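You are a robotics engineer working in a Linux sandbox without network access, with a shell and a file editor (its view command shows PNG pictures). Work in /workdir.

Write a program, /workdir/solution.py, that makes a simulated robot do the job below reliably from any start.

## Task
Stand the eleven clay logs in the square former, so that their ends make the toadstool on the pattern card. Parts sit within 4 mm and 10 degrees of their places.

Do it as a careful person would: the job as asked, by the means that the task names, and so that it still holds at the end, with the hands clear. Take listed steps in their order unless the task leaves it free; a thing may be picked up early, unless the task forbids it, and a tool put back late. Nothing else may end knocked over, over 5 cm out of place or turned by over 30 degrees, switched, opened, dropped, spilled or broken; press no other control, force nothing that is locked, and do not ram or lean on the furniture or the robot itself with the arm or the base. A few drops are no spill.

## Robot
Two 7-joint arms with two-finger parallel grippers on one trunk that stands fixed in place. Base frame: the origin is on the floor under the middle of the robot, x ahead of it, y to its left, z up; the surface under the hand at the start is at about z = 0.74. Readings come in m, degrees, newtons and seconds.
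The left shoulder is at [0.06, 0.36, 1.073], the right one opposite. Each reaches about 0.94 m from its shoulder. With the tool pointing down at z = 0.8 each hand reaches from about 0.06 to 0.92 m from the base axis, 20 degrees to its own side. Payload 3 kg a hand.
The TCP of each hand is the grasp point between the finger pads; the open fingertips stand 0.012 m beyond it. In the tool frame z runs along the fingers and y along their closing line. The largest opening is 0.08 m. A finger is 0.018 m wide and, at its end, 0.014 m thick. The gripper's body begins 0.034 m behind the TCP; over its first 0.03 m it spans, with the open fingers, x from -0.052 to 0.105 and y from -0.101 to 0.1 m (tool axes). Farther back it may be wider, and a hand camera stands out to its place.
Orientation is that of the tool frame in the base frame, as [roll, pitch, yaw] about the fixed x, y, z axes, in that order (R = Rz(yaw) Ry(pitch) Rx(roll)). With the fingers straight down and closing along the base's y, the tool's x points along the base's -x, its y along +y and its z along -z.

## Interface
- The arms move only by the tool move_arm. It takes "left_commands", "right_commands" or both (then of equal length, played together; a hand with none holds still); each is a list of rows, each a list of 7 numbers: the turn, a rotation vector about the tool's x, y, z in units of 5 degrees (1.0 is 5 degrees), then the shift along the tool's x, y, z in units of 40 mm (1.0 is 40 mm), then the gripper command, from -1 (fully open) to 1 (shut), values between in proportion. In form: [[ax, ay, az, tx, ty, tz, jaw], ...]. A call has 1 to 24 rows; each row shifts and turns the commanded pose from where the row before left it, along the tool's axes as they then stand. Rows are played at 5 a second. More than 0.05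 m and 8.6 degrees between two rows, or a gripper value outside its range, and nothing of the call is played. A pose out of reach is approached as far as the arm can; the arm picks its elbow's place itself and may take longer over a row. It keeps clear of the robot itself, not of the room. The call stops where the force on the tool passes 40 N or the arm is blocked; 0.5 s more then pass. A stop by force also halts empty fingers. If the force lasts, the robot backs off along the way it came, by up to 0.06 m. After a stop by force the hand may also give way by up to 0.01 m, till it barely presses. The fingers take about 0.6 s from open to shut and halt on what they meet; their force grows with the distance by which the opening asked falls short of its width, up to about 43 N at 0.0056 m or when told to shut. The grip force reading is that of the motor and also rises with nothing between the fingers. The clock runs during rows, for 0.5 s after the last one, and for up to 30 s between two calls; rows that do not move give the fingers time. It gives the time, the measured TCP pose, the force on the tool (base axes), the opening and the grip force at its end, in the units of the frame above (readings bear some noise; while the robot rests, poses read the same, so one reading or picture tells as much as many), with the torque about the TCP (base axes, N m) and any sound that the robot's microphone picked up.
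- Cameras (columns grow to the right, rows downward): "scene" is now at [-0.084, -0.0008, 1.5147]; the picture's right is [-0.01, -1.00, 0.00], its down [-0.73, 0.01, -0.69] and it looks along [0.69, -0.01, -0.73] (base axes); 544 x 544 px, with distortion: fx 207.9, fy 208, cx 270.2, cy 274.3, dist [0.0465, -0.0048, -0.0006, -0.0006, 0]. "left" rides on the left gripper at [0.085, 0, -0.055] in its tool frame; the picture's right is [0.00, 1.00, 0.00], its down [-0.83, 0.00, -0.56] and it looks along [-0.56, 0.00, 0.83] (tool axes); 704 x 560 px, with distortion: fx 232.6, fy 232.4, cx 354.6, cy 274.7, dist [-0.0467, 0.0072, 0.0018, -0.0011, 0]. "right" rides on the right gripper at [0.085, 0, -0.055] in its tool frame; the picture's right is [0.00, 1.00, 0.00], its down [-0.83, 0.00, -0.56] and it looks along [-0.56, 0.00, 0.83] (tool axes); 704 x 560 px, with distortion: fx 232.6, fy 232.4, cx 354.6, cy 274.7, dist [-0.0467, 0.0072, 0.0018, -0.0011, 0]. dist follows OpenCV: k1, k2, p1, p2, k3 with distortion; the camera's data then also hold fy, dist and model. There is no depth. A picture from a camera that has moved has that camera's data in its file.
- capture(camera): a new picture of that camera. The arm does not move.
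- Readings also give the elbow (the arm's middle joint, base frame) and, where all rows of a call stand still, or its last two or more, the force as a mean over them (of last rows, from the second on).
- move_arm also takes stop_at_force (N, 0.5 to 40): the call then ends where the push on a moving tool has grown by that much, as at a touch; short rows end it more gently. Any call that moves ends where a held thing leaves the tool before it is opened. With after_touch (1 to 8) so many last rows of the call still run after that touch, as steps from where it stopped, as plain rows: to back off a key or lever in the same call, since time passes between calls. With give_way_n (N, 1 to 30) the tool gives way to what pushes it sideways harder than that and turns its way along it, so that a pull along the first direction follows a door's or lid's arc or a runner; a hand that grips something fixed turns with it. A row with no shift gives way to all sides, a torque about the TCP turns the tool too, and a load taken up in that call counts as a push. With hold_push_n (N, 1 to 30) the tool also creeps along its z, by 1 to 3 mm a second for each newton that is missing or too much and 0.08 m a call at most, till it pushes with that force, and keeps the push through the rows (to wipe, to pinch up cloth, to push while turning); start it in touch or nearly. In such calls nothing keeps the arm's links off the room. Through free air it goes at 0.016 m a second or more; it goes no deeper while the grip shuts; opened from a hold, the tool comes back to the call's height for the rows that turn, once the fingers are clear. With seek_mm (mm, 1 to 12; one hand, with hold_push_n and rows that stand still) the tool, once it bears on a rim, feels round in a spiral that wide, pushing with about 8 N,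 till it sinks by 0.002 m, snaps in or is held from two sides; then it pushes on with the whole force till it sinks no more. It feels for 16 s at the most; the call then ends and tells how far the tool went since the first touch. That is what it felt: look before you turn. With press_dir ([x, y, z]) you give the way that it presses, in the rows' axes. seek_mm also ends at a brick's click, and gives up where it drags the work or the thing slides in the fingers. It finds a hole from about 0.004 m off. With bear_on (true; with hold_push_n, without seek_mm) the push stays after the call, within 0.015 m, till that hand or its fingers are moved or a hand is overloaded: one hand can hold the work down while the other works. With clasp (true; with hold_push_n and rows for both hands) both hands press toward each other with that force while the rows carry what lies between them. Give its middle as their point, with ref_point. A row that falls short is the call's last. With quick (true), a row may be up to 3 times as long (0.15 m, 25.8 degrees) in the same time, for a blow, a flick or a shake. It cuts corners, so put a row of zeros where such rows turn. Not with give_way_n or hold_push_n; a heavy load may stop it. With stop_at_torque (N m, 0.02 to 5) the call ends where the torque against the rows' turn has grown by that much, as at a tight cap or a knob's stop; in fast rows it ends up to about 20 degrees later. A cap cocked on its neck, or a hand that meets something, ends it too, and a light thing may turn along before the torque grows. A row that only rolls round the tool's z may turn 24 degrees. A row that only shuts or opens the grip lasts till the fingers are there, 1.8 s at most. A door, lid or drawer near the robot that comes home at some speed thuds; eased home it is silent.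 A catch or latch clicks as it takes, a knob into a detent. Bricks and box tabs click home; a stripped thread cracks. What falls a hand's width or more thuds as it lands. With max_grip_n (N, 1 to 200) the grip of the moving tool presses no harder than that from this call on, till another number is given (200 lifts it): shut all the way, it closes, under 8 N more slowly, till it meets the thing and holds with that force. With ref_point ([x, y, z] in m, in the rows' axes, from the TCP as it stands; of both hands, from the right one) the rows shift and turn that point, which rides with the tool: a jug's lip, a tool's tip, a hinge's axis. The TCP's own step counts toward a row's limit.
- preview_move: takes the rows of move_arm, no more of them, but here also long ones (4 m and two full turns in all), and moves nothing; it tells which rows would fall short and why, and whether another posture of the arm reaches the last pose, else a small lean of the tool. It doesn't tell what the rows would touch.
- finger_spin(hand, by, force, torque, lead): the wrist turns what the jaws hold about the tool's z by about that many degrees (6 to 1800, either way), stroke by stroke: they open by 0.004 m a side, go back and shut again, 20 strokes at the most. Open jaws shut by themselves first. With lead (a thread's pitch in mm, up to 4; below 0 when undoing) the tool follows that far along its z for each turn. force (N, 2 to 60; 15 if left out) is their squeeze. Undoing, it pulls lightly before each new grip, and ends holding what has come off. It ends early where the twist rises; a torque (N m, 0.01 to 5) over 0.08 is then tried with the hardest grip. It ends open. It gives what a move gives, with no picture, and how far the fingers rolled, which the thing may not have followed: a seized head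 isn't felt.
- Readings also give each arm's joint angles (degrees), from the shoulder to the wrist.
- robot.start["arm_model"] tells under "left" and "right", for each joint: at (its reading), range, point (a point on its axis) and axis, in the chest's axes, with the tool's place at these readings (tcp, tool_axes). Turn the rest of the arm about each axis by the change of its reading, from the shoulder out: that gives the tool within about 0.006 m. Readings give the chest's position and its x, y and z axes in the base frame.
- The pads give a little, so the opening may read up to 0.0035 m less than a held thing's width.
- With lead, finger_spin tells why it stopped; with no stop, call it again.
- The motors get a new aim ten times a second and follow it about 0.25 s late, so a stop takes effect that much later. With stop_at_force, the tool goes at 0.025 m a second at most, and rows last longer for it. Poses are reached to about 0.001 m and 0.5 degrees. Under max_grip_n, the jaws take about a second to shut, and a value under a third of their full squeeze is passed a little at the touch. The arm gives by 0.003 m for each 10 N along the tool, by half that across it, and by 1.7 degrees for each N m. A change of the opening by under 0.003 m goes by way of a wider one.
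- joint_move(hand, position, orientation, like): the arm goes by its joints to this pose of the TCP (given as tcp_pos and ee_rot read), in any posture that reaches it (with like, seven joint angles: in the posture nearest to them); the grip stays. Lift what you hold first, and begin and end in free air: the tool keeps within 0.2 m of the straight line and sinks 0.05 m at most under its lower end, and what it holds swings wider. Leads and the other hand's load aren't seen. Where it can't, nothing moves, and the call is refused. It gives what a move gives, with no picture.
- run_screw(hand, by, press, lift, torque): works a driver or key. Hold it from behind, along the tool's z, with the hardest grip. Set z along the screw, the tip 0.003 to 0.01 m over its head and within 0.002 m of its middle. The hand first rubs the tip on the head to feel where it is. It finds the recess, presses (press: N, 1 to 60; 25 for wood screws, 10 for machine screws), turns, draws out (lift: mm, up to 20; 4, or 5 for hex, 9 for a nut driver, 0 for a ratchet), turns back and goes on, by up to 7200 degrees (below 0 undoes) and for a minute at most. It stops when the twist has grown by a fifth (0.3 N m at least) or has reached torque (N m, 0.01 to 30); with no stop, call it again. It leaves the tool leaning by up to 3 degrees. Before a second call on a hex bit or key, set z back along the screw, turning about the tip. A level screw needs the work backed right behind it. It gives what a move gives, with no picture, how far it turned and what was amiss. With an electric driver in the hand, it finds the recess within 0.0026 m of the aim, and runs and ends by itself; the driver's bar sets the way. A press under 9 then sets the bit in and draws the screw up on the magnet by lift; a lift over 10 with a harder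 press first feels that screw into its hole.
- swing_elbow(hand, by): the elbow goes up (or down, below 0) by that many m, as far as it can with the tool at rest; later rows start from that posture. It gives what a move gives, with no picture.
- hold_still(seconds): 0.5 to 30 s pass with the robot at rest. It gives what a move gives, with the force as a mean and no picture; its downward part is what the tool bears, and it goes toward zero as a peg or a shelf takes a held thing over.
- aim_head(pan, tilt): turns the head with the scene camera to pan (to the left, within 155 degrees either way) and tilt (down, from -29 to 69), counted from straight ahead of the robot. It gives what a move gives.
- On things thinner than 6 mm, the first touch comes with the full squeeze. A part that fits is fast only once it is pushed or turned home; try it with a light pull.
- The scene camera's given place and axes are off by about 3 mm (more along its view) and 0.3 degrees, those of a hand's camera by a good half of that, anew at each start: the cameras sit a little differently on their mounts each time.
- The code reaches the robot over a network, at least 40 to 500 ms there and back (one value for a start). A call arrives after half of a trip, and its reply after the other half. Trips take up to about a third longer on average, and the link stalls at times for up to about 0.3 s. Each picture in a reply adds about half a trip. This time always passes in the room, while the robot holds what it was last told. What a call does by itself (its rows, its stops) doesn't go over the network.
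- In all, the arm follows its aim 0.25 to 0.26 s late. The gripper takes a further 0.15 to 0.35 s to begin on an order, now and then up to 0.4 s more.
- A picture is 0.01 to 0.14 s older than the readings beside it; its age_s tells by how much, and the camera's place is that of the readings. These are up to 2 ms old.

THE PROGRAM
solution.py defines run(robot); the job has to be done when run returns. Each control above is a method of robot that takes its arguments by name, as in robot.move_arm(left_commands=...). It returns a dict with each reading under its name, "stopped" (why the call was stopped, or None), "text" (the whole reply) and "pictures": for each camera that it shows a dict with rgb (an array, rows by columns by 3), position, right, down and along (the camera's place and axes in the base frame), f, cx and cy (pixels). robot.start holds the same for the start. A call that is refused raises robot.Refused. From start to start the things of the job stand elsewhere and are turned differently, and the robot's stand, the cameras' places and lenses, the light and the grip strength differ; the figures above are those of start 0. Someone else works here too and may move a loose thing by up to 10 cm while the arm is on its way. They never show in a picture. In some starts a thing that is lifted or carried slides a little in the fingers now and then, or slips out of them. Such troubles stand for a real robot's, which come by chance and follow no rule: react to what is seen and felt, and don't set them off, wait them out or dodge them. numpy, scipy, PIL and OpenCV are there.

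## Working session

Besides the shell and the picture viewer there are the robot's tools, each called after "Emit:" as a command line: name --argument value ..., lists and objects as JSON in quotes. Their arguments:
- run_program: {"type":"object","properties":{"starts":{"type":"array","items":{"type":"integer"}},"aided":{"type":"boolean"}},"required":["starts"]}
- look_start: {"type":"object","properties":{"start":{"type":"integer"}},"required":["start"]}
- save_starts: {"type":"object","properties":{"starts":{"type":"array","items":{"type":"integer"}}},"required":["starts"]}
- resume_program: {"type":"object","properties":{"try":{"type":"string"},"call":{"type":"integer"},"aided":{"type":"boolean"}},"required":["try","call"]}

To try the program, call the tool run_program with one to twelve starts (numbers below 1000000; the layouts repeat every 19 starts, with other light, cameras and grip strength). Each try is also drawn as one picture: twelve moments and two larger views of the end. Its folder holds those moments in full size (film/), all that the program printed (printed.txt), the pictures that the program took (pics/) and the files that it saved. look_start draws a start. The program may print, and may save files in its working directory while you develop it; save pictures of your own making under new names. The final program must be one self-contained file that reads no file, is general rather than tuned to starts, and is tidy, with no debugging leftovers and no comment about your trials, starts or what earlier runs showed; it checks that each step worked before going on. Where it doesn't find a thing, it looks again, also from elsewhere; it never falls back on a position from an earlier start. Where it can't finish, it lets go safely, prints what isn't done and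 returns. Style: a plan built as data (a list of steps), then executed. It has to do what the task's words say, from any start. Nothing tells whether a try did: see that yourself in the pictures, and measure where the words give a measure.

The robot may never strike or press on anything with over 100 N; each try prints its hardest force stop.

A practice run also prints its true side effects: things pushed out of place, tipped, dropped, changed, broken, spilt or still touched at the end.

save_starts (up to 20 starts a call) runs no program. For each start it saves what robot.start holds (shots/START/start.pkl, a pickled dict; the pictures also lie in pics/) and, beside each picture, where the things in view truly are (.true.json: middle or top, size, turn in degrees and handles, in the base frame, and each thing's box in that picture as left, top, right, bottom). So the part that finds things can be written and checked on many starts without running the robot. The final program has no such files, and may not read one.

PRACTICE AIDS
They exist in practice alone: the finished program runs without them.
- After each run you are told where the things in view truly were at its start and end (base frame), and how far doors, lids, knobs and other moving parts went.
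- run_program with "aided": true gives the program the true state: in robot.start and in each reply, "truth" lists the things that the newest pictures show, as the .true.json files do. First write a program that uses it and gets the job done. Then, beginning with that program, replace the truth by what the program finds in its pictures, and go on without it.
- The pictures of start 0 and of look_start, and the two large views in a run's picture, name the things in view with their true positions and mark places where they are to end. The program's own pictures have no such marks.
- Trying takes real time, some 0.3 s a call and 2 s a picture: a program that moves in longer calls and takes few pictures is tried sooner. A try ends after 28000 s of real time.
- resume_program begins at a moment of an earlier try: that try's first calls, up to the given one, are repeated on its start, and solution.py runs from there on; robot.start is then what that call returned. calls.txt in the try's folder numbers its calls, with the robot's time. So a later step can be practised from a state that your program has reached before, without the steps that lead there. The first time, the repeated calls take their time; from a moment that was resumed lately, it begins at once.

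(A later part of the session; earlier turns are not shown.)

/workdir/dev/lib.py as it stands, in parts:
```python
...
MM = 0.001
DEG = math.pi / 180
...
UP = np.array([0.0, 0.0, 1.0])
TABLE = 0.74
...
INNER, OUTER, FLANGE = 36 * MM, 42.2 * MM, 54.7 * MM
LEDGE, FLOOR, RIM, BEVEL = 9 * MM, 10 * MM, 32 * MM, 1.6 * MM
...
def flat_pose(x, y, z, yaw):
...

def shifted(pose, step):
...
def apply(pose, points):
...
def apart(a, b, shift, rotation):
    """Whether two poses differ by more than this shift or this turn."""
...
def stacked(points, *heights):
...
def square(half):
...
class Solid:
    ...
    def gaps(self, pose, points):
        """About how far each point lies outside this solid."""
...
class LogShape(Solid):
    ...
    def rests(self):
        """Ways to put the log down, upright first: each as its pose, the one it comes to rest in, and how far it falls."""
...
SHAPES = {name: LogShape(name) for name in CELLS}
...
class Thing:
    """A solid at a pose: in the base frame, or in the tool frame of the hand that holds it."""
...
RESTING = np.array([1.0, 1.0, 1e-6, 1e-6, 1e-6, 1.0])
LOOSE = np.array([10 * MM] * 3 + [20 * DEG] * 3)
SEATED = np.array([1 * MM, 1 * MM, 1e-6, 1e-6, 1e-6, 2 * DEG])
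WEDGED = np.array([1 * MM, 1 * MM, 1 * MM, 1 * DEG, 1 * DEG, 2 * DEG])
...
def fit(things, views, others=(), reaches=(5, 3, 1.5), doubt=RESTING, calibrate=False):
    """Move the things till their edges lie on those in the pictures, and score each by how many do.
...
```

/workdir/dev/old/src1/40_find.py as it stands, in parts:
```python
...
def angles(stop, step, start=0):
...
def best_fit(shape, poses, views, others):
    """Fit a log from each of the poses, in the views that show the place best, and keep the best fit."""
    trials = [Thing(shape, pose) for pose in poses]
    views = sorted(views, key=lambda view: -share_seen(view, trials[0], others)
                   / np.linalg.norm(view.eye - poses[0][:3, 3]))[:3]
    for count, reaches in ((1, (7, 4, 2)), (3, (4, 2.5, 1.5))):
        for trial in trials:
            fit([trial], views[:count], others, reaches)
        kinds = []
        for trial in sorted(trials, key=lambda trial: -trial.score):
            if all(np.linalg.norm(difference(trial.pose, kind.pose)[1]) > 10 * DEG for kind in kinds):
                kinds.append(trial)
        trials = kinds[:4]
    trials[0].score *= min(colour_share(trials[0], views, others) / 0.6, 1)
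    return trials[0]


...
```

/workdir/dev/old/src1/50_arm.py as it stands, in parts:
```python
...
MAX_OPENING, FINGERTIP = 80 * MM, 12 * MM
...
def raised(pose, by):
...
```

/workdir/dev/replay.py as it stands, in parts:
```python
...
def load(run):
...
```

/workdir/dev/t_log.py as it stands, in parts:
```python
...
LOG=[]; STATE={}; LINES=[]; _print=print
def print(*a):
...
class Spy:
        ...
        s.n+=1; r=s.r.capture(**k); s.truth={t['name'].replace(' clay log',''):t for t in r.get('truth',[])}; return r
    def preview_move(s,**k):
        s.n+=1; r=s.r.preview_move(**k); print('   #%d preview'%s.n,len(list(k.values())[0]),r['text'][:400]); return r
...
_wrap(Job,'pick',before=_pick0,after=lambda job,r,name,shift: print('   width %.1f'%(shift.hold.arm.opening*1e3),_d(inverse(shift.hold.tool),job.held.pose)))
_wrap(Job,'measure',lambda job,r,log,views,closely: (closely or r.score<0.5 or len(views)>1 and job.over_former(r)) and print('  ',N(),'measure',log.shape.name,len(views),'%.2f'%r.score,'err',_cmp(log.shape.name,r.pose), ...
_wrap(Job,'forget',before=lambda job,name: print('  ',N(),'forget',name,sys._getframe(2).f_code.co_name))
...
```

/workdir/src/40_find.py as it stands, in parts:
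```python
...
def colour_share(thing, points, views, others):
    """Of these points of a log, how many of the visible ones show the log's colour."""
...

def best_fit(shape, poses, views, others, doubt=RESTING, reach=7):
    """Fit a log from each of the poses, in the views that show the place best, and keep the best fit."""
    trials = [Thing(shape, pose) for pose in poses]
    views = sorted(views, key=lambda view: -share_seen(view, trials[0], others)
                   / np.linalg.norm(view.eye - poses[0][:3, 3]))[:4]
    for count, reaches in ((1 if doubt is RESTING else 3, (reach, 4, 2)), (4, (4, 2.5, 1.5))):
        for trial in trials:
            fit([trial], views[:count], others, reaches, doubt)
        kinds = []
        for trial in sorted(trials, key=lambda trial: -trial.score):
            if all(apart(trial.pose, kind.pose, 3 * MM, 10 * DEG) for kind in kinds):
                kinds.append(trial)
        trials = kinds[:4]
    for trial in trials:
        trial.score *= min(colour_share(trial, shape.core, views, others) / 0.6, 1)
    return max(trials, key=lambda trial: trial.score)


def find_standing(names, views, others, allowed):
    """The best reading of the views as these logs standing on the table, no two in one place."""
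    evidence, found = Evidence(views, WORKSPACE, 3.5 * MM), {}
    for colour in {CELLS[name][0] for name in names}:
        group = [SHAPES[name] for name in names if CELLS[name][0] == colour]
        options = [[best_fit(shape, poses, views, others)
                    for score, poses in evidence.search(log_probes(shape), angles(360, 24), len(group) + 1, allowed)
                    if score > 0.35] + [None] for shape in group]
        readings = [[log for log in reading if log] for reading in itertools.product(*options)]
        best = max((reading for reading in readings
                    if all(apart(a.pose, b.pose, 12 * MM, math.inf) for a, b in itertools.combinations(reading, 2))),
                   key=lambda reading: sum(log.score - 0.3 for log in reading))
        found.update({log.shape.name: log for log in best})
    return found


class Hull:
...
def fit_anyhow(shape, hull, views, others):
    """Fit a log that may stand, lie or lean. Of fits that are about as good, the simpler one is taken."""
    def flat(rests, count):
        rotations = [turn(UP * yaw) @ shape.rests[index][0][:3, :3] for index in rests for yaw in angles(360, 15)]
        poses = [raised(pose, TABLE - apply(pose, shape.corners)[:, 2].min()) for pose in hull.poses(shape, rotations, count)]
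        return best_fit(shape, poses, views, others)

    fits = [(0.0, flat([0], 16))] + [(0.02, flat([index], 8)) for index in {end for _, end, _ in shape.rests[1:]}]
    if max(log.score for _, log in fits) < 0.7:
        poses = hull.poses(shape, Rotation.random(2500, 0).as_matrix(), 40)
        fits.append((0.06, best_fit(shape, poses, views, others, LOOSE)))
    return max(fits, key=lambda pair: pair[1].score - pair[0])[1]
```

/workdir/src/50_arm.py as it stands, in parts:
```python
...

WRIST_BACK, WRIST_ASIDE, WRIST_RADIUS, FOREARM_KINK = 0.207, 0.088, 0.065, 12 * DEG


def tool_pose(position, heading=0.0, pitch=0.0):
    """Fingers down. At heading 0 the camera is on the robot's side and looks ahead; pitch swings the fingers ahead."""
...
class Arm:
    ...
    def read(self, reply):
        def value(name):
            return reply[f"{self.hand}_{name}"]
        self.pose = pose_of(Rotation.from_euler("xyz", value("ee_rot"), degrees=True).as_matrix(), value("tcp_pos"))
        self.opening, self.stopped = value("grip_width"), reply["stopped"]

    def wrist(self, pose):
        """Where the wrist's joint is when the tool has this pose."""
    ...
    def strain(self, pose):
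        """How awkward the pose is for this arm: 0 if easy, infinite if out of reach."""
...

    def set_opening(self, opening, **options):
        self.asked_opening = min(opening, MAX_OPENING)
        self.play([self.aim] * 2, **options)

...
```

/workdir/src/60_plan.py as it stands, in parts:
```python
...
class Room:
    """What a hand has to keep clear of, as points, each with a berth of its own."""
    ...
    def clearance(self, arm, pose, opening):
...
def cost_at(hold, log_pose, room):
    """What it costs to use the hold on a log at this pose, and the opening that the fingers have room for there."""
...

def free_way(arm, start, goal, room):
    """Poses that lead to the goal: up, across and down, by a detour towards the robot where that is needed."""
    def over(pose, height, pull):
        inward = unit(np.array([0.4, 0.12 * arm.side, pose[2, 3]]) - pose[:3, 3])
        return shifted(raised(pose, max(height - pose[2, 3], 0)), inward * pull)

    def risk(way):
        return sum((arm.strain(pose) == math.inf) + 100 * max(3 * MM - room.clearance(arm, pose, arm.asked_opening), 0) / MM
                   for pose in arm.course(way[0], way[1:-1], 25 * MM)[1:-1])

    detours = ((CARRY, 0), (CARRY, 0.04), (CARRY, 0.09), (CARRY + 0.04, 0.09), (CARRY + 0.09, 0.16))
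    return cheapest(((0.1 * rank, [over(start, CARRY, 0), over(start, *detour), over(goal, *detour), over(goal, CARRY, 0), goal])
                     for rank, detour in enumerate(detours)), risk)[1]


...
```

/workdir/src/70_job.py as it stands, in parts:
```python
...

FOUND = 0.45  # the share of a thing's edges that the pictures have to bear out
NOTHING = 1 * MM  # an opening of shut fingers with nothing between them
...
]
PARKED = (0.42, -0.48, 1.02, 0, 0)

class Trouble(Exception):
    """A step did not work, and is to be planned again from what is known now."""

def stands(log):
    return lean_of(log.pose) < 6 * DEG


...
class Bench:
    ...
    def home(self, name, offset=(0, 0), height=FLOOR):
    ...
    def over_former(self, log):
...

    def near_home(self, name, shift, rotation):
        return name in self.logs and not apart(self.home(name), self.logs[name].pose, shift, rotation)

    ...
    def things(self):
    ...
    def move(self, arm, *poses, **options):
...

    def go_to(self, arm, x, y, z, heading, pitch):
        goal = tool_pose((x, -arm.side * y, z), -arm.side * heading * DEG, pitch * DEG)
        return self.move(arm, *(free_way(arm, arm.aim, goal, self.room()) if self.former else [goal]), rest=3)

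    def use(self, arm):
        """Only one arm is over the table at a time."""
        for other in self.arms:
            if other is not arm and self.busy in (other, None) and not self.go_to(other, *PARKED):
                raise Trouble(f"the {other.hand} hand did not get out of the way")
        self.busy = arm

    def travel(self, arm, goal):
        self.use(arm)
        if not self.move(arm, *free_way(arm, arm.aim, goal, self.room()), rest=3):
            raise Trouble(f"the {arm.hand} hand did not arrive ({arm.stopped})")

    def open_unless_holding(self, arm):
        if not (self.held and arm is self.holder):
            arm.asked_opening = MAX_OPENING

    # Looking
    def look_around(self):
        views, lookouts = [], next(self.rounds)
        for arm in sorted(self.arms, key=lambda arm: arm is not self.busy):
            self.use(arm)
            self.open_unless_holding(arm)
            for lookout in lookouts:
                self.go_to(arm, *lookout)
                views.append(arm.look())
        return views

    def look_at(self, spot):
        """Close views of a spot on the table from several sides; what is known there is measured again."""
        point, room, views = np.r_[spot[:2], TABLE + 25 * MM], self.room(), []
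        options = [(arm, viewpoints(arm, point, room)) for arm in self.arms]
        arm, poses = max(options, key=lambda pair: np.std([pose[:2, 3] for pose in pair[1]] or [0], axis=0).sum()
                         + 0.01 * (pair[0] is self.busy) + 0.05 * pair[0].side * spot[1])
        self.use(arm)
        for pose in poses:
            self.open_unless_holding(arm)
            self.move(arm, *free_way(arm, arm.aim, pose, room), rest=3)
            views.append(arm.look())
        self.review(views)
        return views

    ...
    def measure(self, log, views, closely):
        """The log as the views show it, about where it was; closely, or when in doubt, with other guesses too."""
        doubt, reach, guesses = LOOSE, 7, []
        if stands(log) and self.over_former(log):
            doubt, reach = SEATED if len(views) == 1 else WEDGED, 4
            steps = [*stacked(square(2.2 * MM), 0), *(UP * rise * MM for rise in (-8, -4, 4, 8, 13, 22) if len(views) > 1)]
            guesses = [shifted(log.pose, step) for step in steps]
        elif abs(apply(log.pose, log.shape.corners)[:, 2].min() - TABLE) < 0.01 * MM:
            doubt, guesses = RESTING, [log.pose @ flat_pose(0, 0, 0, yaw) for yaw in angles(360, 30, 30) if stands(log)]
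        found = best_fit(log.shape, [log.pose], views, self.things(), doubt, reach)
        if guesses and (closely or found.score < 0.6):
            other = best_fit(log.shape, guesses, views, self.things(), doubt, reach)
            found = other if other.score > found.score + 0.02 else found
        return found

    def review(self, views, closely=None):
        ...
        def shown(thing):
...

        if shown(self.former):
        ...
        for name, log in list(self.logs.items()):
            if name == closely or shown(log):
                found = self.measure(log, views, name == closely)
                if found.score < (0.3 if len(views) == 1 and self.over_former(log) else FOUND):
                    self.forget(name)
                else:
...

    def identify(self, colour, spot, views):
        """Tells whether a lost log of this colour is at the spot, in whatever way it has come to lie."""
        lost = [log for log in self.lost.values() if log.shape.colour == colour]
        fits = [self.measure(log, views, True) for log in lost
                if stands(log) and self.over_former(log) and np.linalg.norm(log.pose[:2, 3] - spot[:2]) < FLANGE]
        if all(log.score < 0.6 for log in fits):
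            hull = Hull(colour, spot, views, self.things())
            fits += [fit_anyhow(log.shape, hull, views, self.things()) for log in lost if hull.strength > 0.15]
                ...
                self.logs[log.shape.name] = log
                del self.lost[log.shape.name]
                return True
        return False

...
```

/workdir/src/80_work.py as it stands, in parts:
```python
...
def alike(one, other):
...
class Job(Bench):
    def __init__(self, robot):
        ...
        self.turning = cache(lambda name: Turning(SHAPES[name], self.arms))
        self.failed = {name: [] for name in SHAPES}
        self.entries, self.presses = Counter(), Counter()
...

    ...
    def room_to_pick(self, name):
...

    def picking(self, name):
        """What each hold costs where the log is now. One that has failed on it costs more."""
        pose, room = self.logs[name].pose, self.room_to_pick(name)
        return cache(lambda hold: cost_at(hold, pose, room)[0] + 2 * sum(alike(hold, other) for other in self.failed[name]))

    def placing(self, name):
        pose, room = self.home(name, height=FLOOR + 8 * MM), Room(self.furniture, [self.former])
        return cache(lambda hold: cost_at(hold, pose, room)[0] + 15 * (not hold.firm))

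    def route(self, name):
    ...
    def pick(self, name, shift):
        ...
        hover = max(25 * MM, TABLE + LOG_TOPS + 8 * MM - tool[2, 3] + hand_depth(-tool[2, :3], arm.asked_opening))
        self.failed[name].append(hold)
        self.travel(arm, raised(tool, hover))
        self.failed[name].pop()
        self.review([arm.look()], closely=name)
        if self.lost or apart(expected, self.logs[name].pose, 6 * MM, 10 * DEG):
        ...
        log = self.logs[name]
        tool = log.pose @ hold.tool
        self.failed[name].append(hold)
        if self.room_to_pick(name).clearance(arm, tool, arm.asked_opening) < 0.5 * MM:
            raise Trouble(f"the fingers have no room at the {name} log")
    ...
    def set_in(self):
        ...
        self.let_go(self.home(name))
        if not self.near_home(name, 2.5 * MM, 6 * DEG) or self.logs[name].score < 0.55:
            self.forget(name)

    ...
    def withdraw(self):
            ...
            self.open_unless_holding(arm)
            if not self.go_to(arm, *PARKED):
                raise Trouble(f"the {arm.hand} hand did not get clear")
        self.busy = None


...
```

```bash
cd /workdir && export OMP_NUM_THREADS=1 && python - <<'E'
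def edit(p,*pairs):
    s=open(p).read()
    for a,b in pairs:
        assert s.count(a)==1,(p,a,s.count(a))
        s=s.replace(a,b)
    open(p,'w').write(s)
edit('src/40_find.py',('''def find_standing(''','''def best_packed(shape, poses, views, others):
    """Fit a log that stands among others. Their edges run close to its own, so the colour of its top counts too."""
    trials = [Thing(shape, pose) for pose in poses]
    for trial in trials:
        fit([trial], views, others, (4, 2.5), SEATED if len(views) == 1 else WEDGED)
        top = colour_share(trial, shape.top, views, others)
        trial.score = trial.score * min(top / 0.4, 1) + 0.15 * top
    return max(trials, key=lambda trial: trial.score)


def find_standing('''),
('''def best_fit(shape, poses, views, others, doubt=RESTING, reach=7):''','''def best_fit(shape, poses, views, others, doubt=RESTING):'''),
('''(reach, 4, 2))''','''(7, 4, 2))'''),
('''    fits = [(0.0, flat([0], 16))] + [(0.02, flat([index], 8)) for index in {end for _, end, _ in shape.rests[1:]}]
    if max(log.score for _, log in fits) < 0.7:
        poses = hull.poses(shape, Rotation.random(2500, 0).as_matrix(), 40)
        fits.append((0.06, best_fit(shape, poses, views, others, LOOSE)))
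    return max(fits, key=lambda pair: pair[1].score - pair[0])[1]
''','''    fits = [(0.0, flat([0], 16))] + [(0.02, flat([index], 8)) for index in {end for _, end, _ in shape.rests[1:]}]
    if max(log.score for _, log in fits) < 0.7:
        poses = hull.poses(shape, Rotation.random(2500, 0).as_matrix(), 40)
        fits.append((0.06, best_fit(shape, poses, views, others, LOOSE)))
    return max((replace(log, score=log.score - handicap) for handicap, log in fits), key=lambda log: log.score)
'''))
edit('src/50_arm.py',
('''WRIST_BACK, WRIST_ASIDE, WRIST_RADIUS, FOREARM_KINK = 0.207, 0.088, 0.065, 12 * DEG
''','''WRIST_BACK, WRIST_ASIDE, WRIST_RADIUS, FOREARM_KINK = 0.207, 0.088, 0.065, 12 * DEG
ELBOW_UP = [0, 10, 0, 120, 0, 50, 0]
'''),
('''        self.opening, self.stopped = value("grip_width"), reply["stopped"]
''','''        self.opening, self.stopped = value("grip_width"), reply["stopped"]
        self.twist = np.abs(value("joint angles")[:5:2]).max() * DEG
'''),
('''    def set_opening(''','''    def untwist(self):
        """Bring the elbow back on top with the tool where it is, so that the rolling joints are far from their stops."""
        orientation = Rotation.from_matrix(self.aim[:3, :3]).as_euler("xyz", degrees=True)
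        self.read(self.robot.joint_move(hand=self.hand, position=self.aim[:3, 3].tolist(),
                                        orientation=orientation.tolist(), like=ELBOW_UP))
        self.aim = self.pose

    def set_opening('''))
edit('src/60_plan.py',
('''def free_way(arm, start, goal, room):''','''def free_way(arm, start, goal, room, load=None):'''),
('''    def risk(way):
        return sum((arm.strain(pose) == math.inf) + 100 * max(3 * MM - room.clearance(arm, pose, arm.asked_opening), 0) / MM
''','''    def clearance(pose):
        return min(room.clearance(arm, pose, arm.asked_opening),
                   load.shape.gaps(pose @ load.pose, room.points).min() - 5 * MM if load else math.inf)

    def risk(way):
        return sum((arm.strain(pose) == math.inf) + 100 * max(3 * MM - clearance(pose), 0) / MM
'''))
edit('src/70_job.py',
('''PARKED = (0.42, -0.48, 1.02, 0, 0)''','''PARKED = (0.57, -0.55, 1.02, 0, 0)'''),
('''    def near_home(''','''    def packed(self, log):
        return stands(log) and self.over_former(log)

    def near_home('''),
('''    def go_to(self, arm, x, y, z, heading, pitch):
        goal = tool_pose((x, -arm.side * y, z), -arm.side * heading * DEG, pitch * DEG)
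        return self.move(arm, *(free_way(arm, arm.aim, goal, self.room()) if self.former else [goal]), rest=3)

    def use(self, arm):
        """Only one arm is over the table at a time."""
        for other in self.arms:
            if other is not arm and self.busy in (other, None) and not self.go_to(other, *PARKED):
                raise Trouble(f"the {other.hand} hand did not get out of the way")
        self.busy = arm

    def travel(self, arm, goal):
        self.use(arm)
        if not self.move(arm, *free_way(arm, arm.aim, goal, self.room()), rest=3):
            raise Trouble(f"the {arm.hand} hand did not arrive ({arm.stopped})")

    def open_unless_holding(self, arm):
        if not (self.held and arm is self.holder):
            arm.asked_opening = MAX_OPENING
''','''    def load(self, arm):
        return self.held if arm is self.holder else None

    def open_unless_holding(self, arm):
        if not self.load(arm):
            arm.asked_opening = MAX_OPENING

    def go_to(self, arm, goal):
        way = free_way(arm, arm.aim, goal, self.room(), self.load(arm)) if self.former else [goal]
        return self.move(arm, *way, rest=3)

    def park(self, arm):
        goal = lookout(arm, *PARKED)
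        self.go_to(arm, goal)
        if apart(arm.pose, goal, 50 * MM, math.inf):
            raise Trouble(f"the {arm.hand} hand did not get out of the way")
        if arm.twist > 30 * DEG:
            arm.untwist()

    def use(self, arm):
        """Only one arm is over the table at a time."""
        for other in self.arms:
            if other.twist > 100 * DEG if other is arm else self.busy in (other, None):
                self.park(other)
        self.busy = arm

    def travel(self, arm, goal):
        self.use(arm)
        arrived = self.go_to(arm, goal)
        if not arrived and not arm.stopped:
            self.park(arm)
            arrived = self.go_to(arm, goal)
        if not arrived:
            raise Trouble(f"the {arm.hand} hand did not arrive")
'''),
('''def stands(log):''','''def lookout(arm, x, y, z, heading, pitch):
    return tool_pose((x, -arm.side * y, z), -arm.side * heading * DEG, pitch * DEG)


def stands(log):'''),
('''        views, lookouts = [], next(self.rounds)''','''        views, places = [], next(self.rounds)'''),
('''            for lookout in lookouts:
                self.go_to(arm, *lookout)
''','''            for place in places:
                self.go_to(arm, lookout(arm, *place))
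'''),
('''        self.use(arm)
        for pose in poses:
            self.open_unless_holding(arm)
            self.move(arm, *free_way(arm, arm.aim, pose, room), rest=3)
''','''        for pose in poses:
            self.use(arm)
            self.open_unless_holding(arm)
            self.go_to(arm, pose)
'''),
('''        doubt, reach, guesses = LOOSE, 7, []
        if stands(log) and self.over_former(log):
            doubt, reach = SEATED if len(views) == 1 else WEDGED, 4
            steps = [*stacked(square(2.2 * MM), 0), *(UP * rise * MM for rise in (-8, -4, 4, 8, 13, 22) if len(views) > 1)]
            guesses = [shifted(log.pose, step) for step in steps]
        elif abs(apply(log.pose, log.shape.corners)[:, 2].min() - TABLE) < 0.01 * MM:
            doubt, guesses = RESTING, [log.pose @ flat_pose(0, 0, 0, yaw) for yaw in angles(360, 30, 30) if stands(log)]
        found = best_fit(log.shape, [log.pose], views, self.things(), doubt, reach)
        if guesses and (closely or found.score < 0.6):
            other = best_fit(log.shape, guesses, views, self.things(), doubt, reach)
            found = other if other.score > found.score + 0.02 else found
        return found
''','''        others = self.things() + [other for other in self.lost.values() if self.packed(other)]
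        if self.packed(log):
            steps = [*stacked(square(2.2 * MM), 0), *(UP * rise * MM for rise in (0, 4, 8, 13, 22) if len(views) > 1)]
            method, guesses = best_packed, [shifted(self.home(log.shape.name), step) for step in steps]
        elif abs(apply(log.pose, log.shape.corners)[:, 2].min() - TABLE) < 0.01 * MM:
            method, guesses = best_fit, [log.pose @ flat_pose(0, 0, 0, yaw) for yaw in angles(360, 30, 30) if stands(log)]
        else:
            method, guesses = partial(best_fit, doubt=LOOSE), []
        found = method(log.shape, [log.pose], views, others)
        if guesses and (closely or found.score < SURE):
            other = method(log.shape, guesses, views, others)
            found = other if other.score > found.score + 0.03 else found
        return found
'''),
('''            if name == closely or shown(log):
                found = self.measure(log, views, name == closely)
                if found.score < (0.3 if len(views) == 1 and self.over_former(log) else FOUND):
''','''            if name == closely or shown(log) and (len(views) > 1 or not self.over_former(log)):
                found = self.measure(log, views, name == closely)
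                if found.score < FOUND:
'''),
('''        lost = [log for log in self.lost.values() if log.shape.colour == colour]
        fits = [self.measure(log, views, True) for log in lost
                if stands(log) and self.over_former(log) and np.linalg.norm(log.pose[:2, 3] - spot[:2]) < FLANGE]
        if all(log.score < 0.6 for log in fits):
''','''        lost = [log for log in self.lost.values() if log.shape.colour == colour and len(views) > 1]
        fits = [self.measure(log, views, True) for log in lost
                if self.packed(log) and np.linalg.norm(log.pose[:2, 3] - spot[:2]) < FLANGE]
        if lost and all(log.score < SURE for log in fits):
'''),
('''FOUND = 0.45  # the share of a thing's edges that the pictures have to bear out''','''FOUND, SURE = 0.45, 0.65  # the share of a thing's edges that the pictures bear out'''))
edit('src/80_work.py',
('''        self.failed = {name: [] for name in SHAPES}''','''        self.tried = {name: [] for name in SHAPES}'''),
('''    def picking(self, name):
        """What each hold costs where the log is now. One that has failed on it costs more."""
        pose, room = self.logs[name].pose, self.room_to_pick(name)
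        return cache(lambda hold: cost_at(hold, pose, room)[0] + 2 * sum(alike(hold, other) for other in self.failed[name]))

    def placing(self, name):
        pose, room = self.home(name, height=FLOOR + 8 * MM), Room(self.furniture, [self.former])
        return cache(lambda hold: cost_at(hold, pose, room)[0] + 15 * (not hold.firm))
''','''    def costs(self, name, pose, room):
        """What each hold costs on the log at this pose. One that has been tried on it before costs more."""
        return cache(lambda hold: cost_at(hold, pose, room)[0] + 0.7 * sum(alike(hold, other) for other in self.tried[name]) ** 2)

    def picking(self, name):
        return self.costs(name, self.logs[name].pose, self.room_to_pick(name))

    def placing(self, name):
        cost = self.costs(name, self.home(name, height=FLOOR + 8 * MM), Room(self.furniture, [self.former]))
        return lambda hold: cost(hold) + 15 * (not hold.firm)
'''),
('''        self.failed[name].append(hold)
        self.travel(arm, raised(tool, hover))
        self.failed[name].pop()
''','''        self.tried[name].append(hold)
        self.travel(arm, raised(tool, hover))
'''),
('''        tool = log.pose @ hold.tool
        self.failed[name].append(hold)
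''','''        tool = log.pose @ hold.tool
'''),
('''        self.failed[name].pop()
        del self''','''        del self'''),
('''self.logs[name].score < 0.55''','''self.logs[name].score < 0.75'''),
('''            if not self.go_to(arm, *PARKED):
                raise Trouble(f"the {arm.hand} hand did not get clear")
''','''            self.park(arm)
'''))
edit('dev/t_log.py',('''    def preview_move(''','''    def joint_move(s,**k):
        s.n+=1; r=s.r.joint_move(**k); h=k['hand']; print('   #%d joint_move'%s.n,h,[e[10] for e in LOG if e[0]=='move' and e[2]==h][-1],r[h+'_joint angles'],r[h+'_tcp_pos'],r['stopped']); return r
    def preview_move('''),
("(closely or r.score<0.5 or","(closely or r.score<0.6 or"))
E
dev/build.sh dev/t_log.py; python -c "
import sys; sys.path.insert(0,'dev'); import lib"
```

```text
(no output)
```

Emit:
run_program --starts '[15,44,46,48]' --aided true

```text
start 15: the program ran to its end; ended at 497 s after 242 calls; force stops 0; side effects: none; picture: runs/019_start15/film.png
truly, at the start (base frame, m): square cane former middle [0.749, 0.052, 0.756], turned -20.0 degrees; dark green clay log middle [0.547, 0.026, 0.76], turned 176.0 degrees; light green clay log middle [0.679, 0.225, 0.76], turned -22.0 degrees; small blue clay log middle [0.606, 0.186, 0.76], turned -65.0 degrees; cream clay log middle [0.754, -0.073, 0.76], turned -94.0 degrees; large blue clay log middle [0.884, -0.024, 0.76], turned -59.0 degrees; brown clay log middle [0.871, 0.183, 0.76], turned 117.0 degrees; small red clay log middle [0.73, 0.235, 0.76], turned 110.0 degrees; large red clay log middle [0.768, -0.182, 0.76], turned 101.0 degrees; medium red clay log middle [0.815, -0.094, 0.76], turned -40.0 degrees; yellow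 clay log middle [0.681, -0.093, 0.76], turned -63.0 degrees; curved blue clay log middle [0.771, -0.29, 0.76], turned 143.0 degrees; tiny purple toadstool middle [0.569, 0.362, 0.758], turned -90.0 degrees; stone well middle [0.637, 0.36, 0.75], turned -90.0 degrees; baking pin middle [0.722, -0.385, 0.818], turned -90.0 degrees; tiny yellow toadstool middle [0.582, 0.427, 0.758], turned -90.0 degrees
truly, at the end (base frame, m): square cane former middle [0.749, 0.052, 0.756], turned -20.0 degrees; dark green clay log middle [0.726, 0.075, 0.77], turned -110.0 degrees; light green clay log middle [0.715, 0.045, 0.77], turned -108.0 degrees; small blue clay log middle [0.75, 0.077, 0.77], turned -110.0 degrees; cream clay log middle [0.737, 0.062, 0.77], turned -110.0 degrees; large blue clay log middle [0.734, 0.035, 0.77], turned -110.0 degrees; brown clay log middle [0.749, 0.053, 0.77], turned -110.0 degrees; small red clay log middle [0.775, 0.07, 0.77], turned -111.0 degrees; large red clay log middle [0.768, 0.046, 0.77], turned -110.0 degrees; medium red clay log middle [0.759, 0.027, 0.77], turned -110.0 degrees; yellow clay log middle [0.779, 0.065, 0.77], turned -111.0 degrees; curved blue clay log middle [0.762, 0.022, 0.77], turned -110.0 degrees; tiny orange toadstool middle [0.532, 0.497, 0.758], turned -90.0 degrees; tiny yellow toadstool middle [0.582, 0.427, 0.758], turned -90.0 degrees; garden base middle [0.682, 0.612, 0.753], turned -90.0 degrees; orange snail middle [0.646, 0.433, 0.756], turned -70.0 degrees
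#79 small red: the small red log has moved in the fingers.
#242 The toadstool stands in the former.

start 44: the program ran to its end; ended at 608 s after 288 calls; force stops 0; side effects: none; picture: runs/019_start44/film.png
truly, at the start (base frame, m): square cane former middle [0.69, -0.019, 0.756], turned -111.0 degrees; dark green clay log middle [0.689, -0.149, 0.76], turned 179.0 degrees; light green clay log middle [0.68, -0.205, 0.76], turned 66.0 degrees; small blue clay log middle [0.554, 0.087, 0.76], turned -13.0 degrees; cream clay log middle [0.683, -0.28, 0.76], turned 28.0 degrees; large blue clay log middle [0.762, -0.359, 0.76], turned -47.0 degrees; brown clay log middle [0.531, -0.166, 0.76], turned 145.0 degrees; small red clay log middle [0.824, -0.171, 0.76], turned 78.0 degrees; large red clay log middle [0.837, -0.015, 0.76], turned 156.0 degrees; medium red clay log middle [0.539, -0.005, 0.76], turned 142.0 degrees; yellow clay log middle [0.73, 0.114, 0.76], turned 49.0 degrees; curved blue clay log middle [0.606, -0.16, 0.76], turned 93.0 degrees; blue garden seat middle [0.649, 0.31, 0.755], turned -102.0 degrees; picket fence middle [0.702, 0.307, 0.755], turned -84.0 degrees; stone well middle [0.587, 0.31, 0.75], turned -90.0 degrees; tiny purple toadstool middle [0.519, 0.312, 0.758], turned -90.0 degrees
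truly, at the end (base frame, m): square cane former middle [0.69, -0.019, 0.756], turned -111.0 degrees; dark green clay log middle [0.668, 0.003, 0.77], turned -112.0 degrees; light green clay log middle [0.656, -0.026, 0.77], turned -112.0 degrees; small blue clay log middle [0.691, 0.005, 0.77], turned -111.0 degrees; cream clay log middle [0.679, -0.01, 0.77], turned -112.0 degrees; large blue clay log middle [0.675, -0.036, 0.77], turned -111.0 degrees; brown clay log middle [0.691, -0.02, 0.77], turned -111.0 degrees; small red clay log middle [0.716, -0.003, 0.77], turned -111.0 degrees; large red clay log middle [0.71, -0.026, 0.77], turned -111.0 degrees; medium red clay log middle [0.7, -0.045, 0.77], turned -111.0 degrees; yellow clay log middle [0.72, -0.006, 0.77], turned -111.0 degrees; curved blue clay log middle [0.702, -0.048, 0.77], turned -113.0 degrees; garden base middle [0.632, 0.562, 0.753], turned -90.0 degrees; baking pin middle [0.672, -0.435, 0.818], turned -90.0 degrees; tiny orange toadstool middle [0.482, 0.447, 0.758], turned -90.0 degrees; baking pin middle [0.722, -0.435, 0.818], turned -90.0 degrees
#57 cream: the cream log has moved in the fingers.
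#109 medium red: the medium red log has moved in the fingers.
#120 medium red: the medium red log is not as it was.
#288 The toadstool stands in the former.

start 46: the program ran to its end; ended at 534 s after 249 calls; force stops 0; side effects: none; picture: runs/019_start46/film.png
truly, at the start (base frame, m): square cane former middle [0.697, 0.161, 0.756], turned -31.0 degrees; dark green clay log middle [0.528, -0.108, 0.76], turned 79.0 degrees; light green clay log middle [0.429, 0.111, 0.76], turned -35.0 degrees; small blue clay log middle [0.652, -0.061, 0.76], turned 129.0 degrees; cream clay log middle [0.499, 0.062, 0.76], turned -45.0 degrees; large blue clay log middle [0.627, -0.181, 0.76], turned 62.0 degrees; brown clay log middle [0.489, 0.297, 0.76], turned -108.0 degrees; small red clay log middle [0.685, 0.304, 0.76], turned 56.0 degrees; large red clay log middle [0.687, 0.03, 0.76], turned 166.0 degrees; medium red clay log middle [0.709, -0.159, 0.76], turned 103.0 degrees; yellow clay log middle [0.755, -0.018, 0.76], turned 170.0 degrees; curved blue clay log middle [0.553, 0.171, 0.76], turned -73.0 degrees; blue garden seat middle [0.599, 0.41, 0.755], turned -102.0 degrees; stone well middle [0.537, 0.41, 0.75], turned -90.0 degrees; picket fence middle [0.652, 0.407, 0.755], turned -84.0 degrees; rose arch middle [0.605, 0.484, 0.768], turned -82.0 degrees
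truly, at the end (base frame, m): square cane former middle [0.697, 0.161, 0.756], turned -31.0 degrees; dark green clay log middle [0.679, 0.187, 0.77], turned -122.0 degrees; light green clay log middle [0.662, 0.158, 0.77], turned -120.0 degrees; small blue clay log middle [0.703, 0.185, 0.77], turned -120.0 degrees; cream clay log middle [0.688, 0.172, 0.77], turned -120.0 degrees; large blue clay log middle [0.68, 0.148, 0.77], turned -121.0 degrees; brown clay log middle [0.698, 0.161, 0.77], turned -121.0 degrees; small red clay log middle [0.726, 0.174, 0.77], turned -121.0 degrees; large red clay log middle [0.716, 0.152, 0.77], turned -121.0 degrees; medium red clay log middle [0.703, 0.135, 0.77], turned -121.0 degrees; yellow clay log middle [0.729, 0.169, 0.77], turned -121.0 degrees; curved blue clay log middle [0.706, 0.129, 0.77], turned -122.0 degrees; rose arch middle [0.605, 0.484, 0.768], turned -82.0 degrees; orange snail middle [0.546, 0.483, 0.756], turned -70.0 degrees; tiny yellow toadstool middle [0.482, 0.477, 0.758], turned -90.0 degrees; picket fence middle [0.655, 0.484, 0.755], turned -93.0 degrees
#93 medium red: the medium red log is not as it was.
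#249 The toadstool stands in the former.

start 48: the program ran to its end; ended at 565 s after 242 calls; force stops 0; side effects: none; picture: runs/019_start48/film.png
truly, at the start (base frame, m): square cane former middle [0.643, -0.013, 0.756], turned 101.0 degrees; dark green clay log middle [0.489, -0.109, 0.76], turned -13.0 degrees; light green clay log middle [0.557, 0.124, 0.76], turned 54.0 degrees; small blue clay log middle [0.756, -0.048, 0.76], turned 24.0 degrees; cream clay log middle [0.726, -0.155, 0.76], turned -122.0 degrees; large blue clay log middle [0.801, -0.27, 0.76], turned 154.0 degrees; brown clay log middle [0.531, -0.046, 0.76], turned -62.0 degrees; small red clay log middle [0.761, 0.008, 0.76], turned 123.0 degrees; large red clay log middle [0.527, 0.219, 0.76], turned -129.0 degrees; medium red clay log middle [0.634, 0.097, 0.76], turned -85.0 degrees; yellow clay log middle [0.424, 0.067, 0.76], turned 106.0 degrees; curved blue clay log middle [0.622, -0.125, 0.76], turned 54.0 degrees; baking pin middle [0.622, -0.385, 0.818], turned -90.0 degrees; baking pin middle [0.672, -0.385, 0.818], turned -90.0 degrees; drilled pin block middle [0.672, -0.385, 0.754], turned -90.0 degrees; baking pin middle [0.722, -0.385, 0.818], turned -90.0 degrees
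truly, at the end (base frame, m): square cane former middle [0.643, -0.013, 0.756], turned 101.0 degrees; dark green clay log middle [0.612, -0.006, 0.77], turned -79.0 degrees; light green clay log middle [0.617, -0.037, 0.77], turned -79.0 degrees; small blue clay log middle [0.631, 0.008, 0.77], turned -79.0 degrees; cream clay log middle [0.628, -0.011, 0.77], turned -79.0 degrees; large blue clay log middle [0.639, -0.035, 0.77], turned -78.0 degrees; brown clay log middle [0.643, -0.013, 0.77], turned -78.0 degrees; small red clay log middle [0.655, 0.015, 0.77], turned -79.0 degrees; large red clay log middle [0.663, -0.009, 0.77], turned -78.0 degrees; medium red clay log middle [0.664, -0.029, 0.77], turned -78.0 degrees; yellow clay log middle [0.661, 0.014, 0.77], turned -78.0 degrees; curved blue clay log middle [0.67, -0.031, 0.77], turned -79.0 degrees; garden base middle [0.582, 0.612, 0.753], turned -90.0 degrees; rose arch middle [0.605, 0.434, 0.768], turned -82.0 degrees; steel baking rack middle [0.672, -0.535, 0.763], turned -90.0 degrees; orange snail middle [0.546, 0.434, 0.756], turned -70.0 degrees
#36 large red: the large red log is not as it was.
#242 The toadstool stands in the former.
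```

```bash
cd /workdir && export OMP_NUM_THREADS=1 && python dev/final.py 019; grep -h "SWUNG\|joint_move\|forget\|identify\|Trying\|preview" runs/019_*/log.txt | cut -c1-200; grep -h -A3 -B3 SWUNG runs/019_*/log.txt | grep held | cut -c1-170
```

```text
019_start15 11 large red 1.8 cream 1.5 | light green 2 deg slides []
019_start44 11 curved blue 1.6 dark green 1.2 | curved blue -2 deg slides ['107:medium red 2.3']
019_start46 11 large red 2.1 medium red 1.9 | curved blue -1 deg slides []
019_start48 11 medium red 1.8 small red 1.6 | yellow 1 deg slides []
   #37 joint_move left [25.0, 3.6, -45.8, 123.1, 3.1, 54.4, -22.5] [-12.7, 2.8, -7.8, 123.0, 0.6, 54.6, -20.8] [0.5702, 0.5501, 1.0203] None
   #79 held 0.88 SWUNG change (-0.6 -0.5 -0.2|-0.8 -0.9 0.2) err (-1.2 0.1 -0.2|-0.9 -1.0 -0.1) tilt1 at (-5.4 5.4 48.8|-0.9 -1.0 0.3)
#79 Trying to stand the small red log in its place: the small red log has moved in the fingers.
   #162 joint_move right [24.1, 3.2, -44.9, 124.0, 2.9, 53.7, -22.4] [-9.5, 2.5, -11.1, 123.5, 0.6, 54.0, -20.8] [0.5694, -0.5497, 1.0195] None
   #242 joint_move right [-30.6, 2.8, 10.2, 123.1, -0.7, 54.0, -19.8] [-30.5, 2.7, 10.2, 123.2, -0.7, 54.0, -19.9] [0.571, -0.55, 1.02] None
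   #57 held 0.83 SWUNG change (-0.2 -1.1 -0.6|-0.2 -0.4 -1.2) err (-0.2 -0.7 -0.4|-0.4 -0.3 -1.0) at (-0.7 -7.2 47.6|-0.4 -0.3 -0.8)
#57 Trying to stand the cream log in its place: the cream log has moved in the fingers.
   #109 held 0.73 SWUNG change (-0.6 0.4 0.1|0.6 1.1 -0.3) err (-0.9 0.4 -0.7|0.5 1.3 -0.9) tilt2 at (0.5 -0.5 26.3|0.5 1.3 -0.5)
#109 Trying to stand the medium red log in its place: the medium red log has moved in the fingers.
   #120 forget medium red review
#120 Trying to stand the medium red log in its place: the medium red log is not as it was.
#128 identify red [ 0.56  -0.057] 4 False 0s
#137 identify red [ 0.626 -0.104] 4 True 3s medium red 0.84 (0.4 0.1 0.0|0.0 -0.0 -0.1)
   #154 forget medium red set_in
#163 identify red [ 0.69  -0.019] 4 True 1s medium red 1.05 (-0.2 0.2 0.4|0.2 0.2 0.2)
   #198 forget large blue set_in
#206 identify blue [ 0.69  -0.019] 4 True 1s large blue 0.94 (-0.3 0.1 0.2|0.0 -0.0 -0.2)
   #93 forget medium red review
#93 Trying to stand the medium red log in its place: the medium red log is not as it was.
#101 identify red [ 0.713 -0.16 ] 4 True 4s medium red 0.83 (-0.3 0.7 -0.0|-0.0 0.0 0.3)
   #104 joint_move right [-42.5, 2.8, 22.4, 123.0, -1.0, 54.4, -19.8] [-25.0, 2.6, 4.5, 123.2, 0.0, 54.2, -20.7] [0.5702, -0.55, 1.0203] None
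   #160 forget large blue set_in
#169 identify blue [0.697 0.161] 4 True 1s large blue 0.97 (-0.7 0.4 0.2|0.5 -0.2 -0.2)
   #249 joint_move left [14.3, 2.8, -34.9, 123.5, 2.0, 54.2, -21.8] [-4.3, 2.6, -16.3, 123.3, 1.0, 54.3, -21.1] [0.5699, 0.5496, 1.0201] None
   #36 forget large red review
#36 Trying to stand the large red log in its place: the large red log is not as it was.
#44 identify red [0.528 0.22 ] 4 False 0s
#53 identify red [0.474 0.16 ] 4 True 4s large red 0.72 (-0.3 -0.3 0.0|-0.0 -0.0 0.3)
   #214 joint_move left [-120.3, -20.0, 96.0, 122.5, 23.9, 57.4, -37.3] [-22.6, 2.6, 2.3, 123.4, -0.1, 53.8, -20.2] [0.571, 0.5493, 1.0196] None
   #79 held 0.88 SWUNG change (-0.6 -0.5 -0.2|-0.8 -0.9 0.2) err (-1.2 0.1 -0.2|-0.9 -1.0 -0.1) tilt1 at (-5.4 5.4 48.8|-0.9 -1.0 0.3)
   #81 held 0.87  change (-0.2 0.0 -0.2|-0.0 -0.0 -0.2) err (-1.5 0.2 -0.6|-0.3 -0.0 0.1) tilt1 at (21.5 -137.8 39.4|-0.3 -0.0 -9.6)
   #57 held 0.83 SWUNG change (-0.2 -1.1 -0.6|-0.2 -0.4 -1.2) err (-0.2 -0.7 -0.4|-0.4 -0.3 -1.0) at (-0.7 -7.2 47.6|-0.4 -0.3 -0.8)
   #59 held 0.76  change (0.2 0.1 -0.2|0.0 0.0 -0.0) err (-0.3 0.0 0.1|-0.3 -0.2 -1.1) at (113.8 -81.7 41.1|-0.3 -0.2 -8.8)
   #107 held 0.83  change (-0.2 -0.3 -2.2|-0.3 0.1 -0.7) err (-0.8 0.1 0.1|-0.4 0.1 -1.0) tilt2 at (12.4 6.4 46.1|-0.4 0.1 -1.0)
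   #109 held 0.73 SWUNG change (-0.6 0.4 0.1|0.6 1.1 -0.3) err (-0.9 0.4 -0.7|0.5 1.3 -0.9) tilt2 at (0.5 -0.5 26.3|0.5 1.3 -0.5)
   #111 held 0.86  change (-0.5 -0.2 -0.3|-0.3 0.1 1.1) err (-0.9 -0.0 -0.7|-0.3 0.1 0.2) tilt1 at (59.3 -122.5 40.3|-0.2 0.1 -7.6)
```

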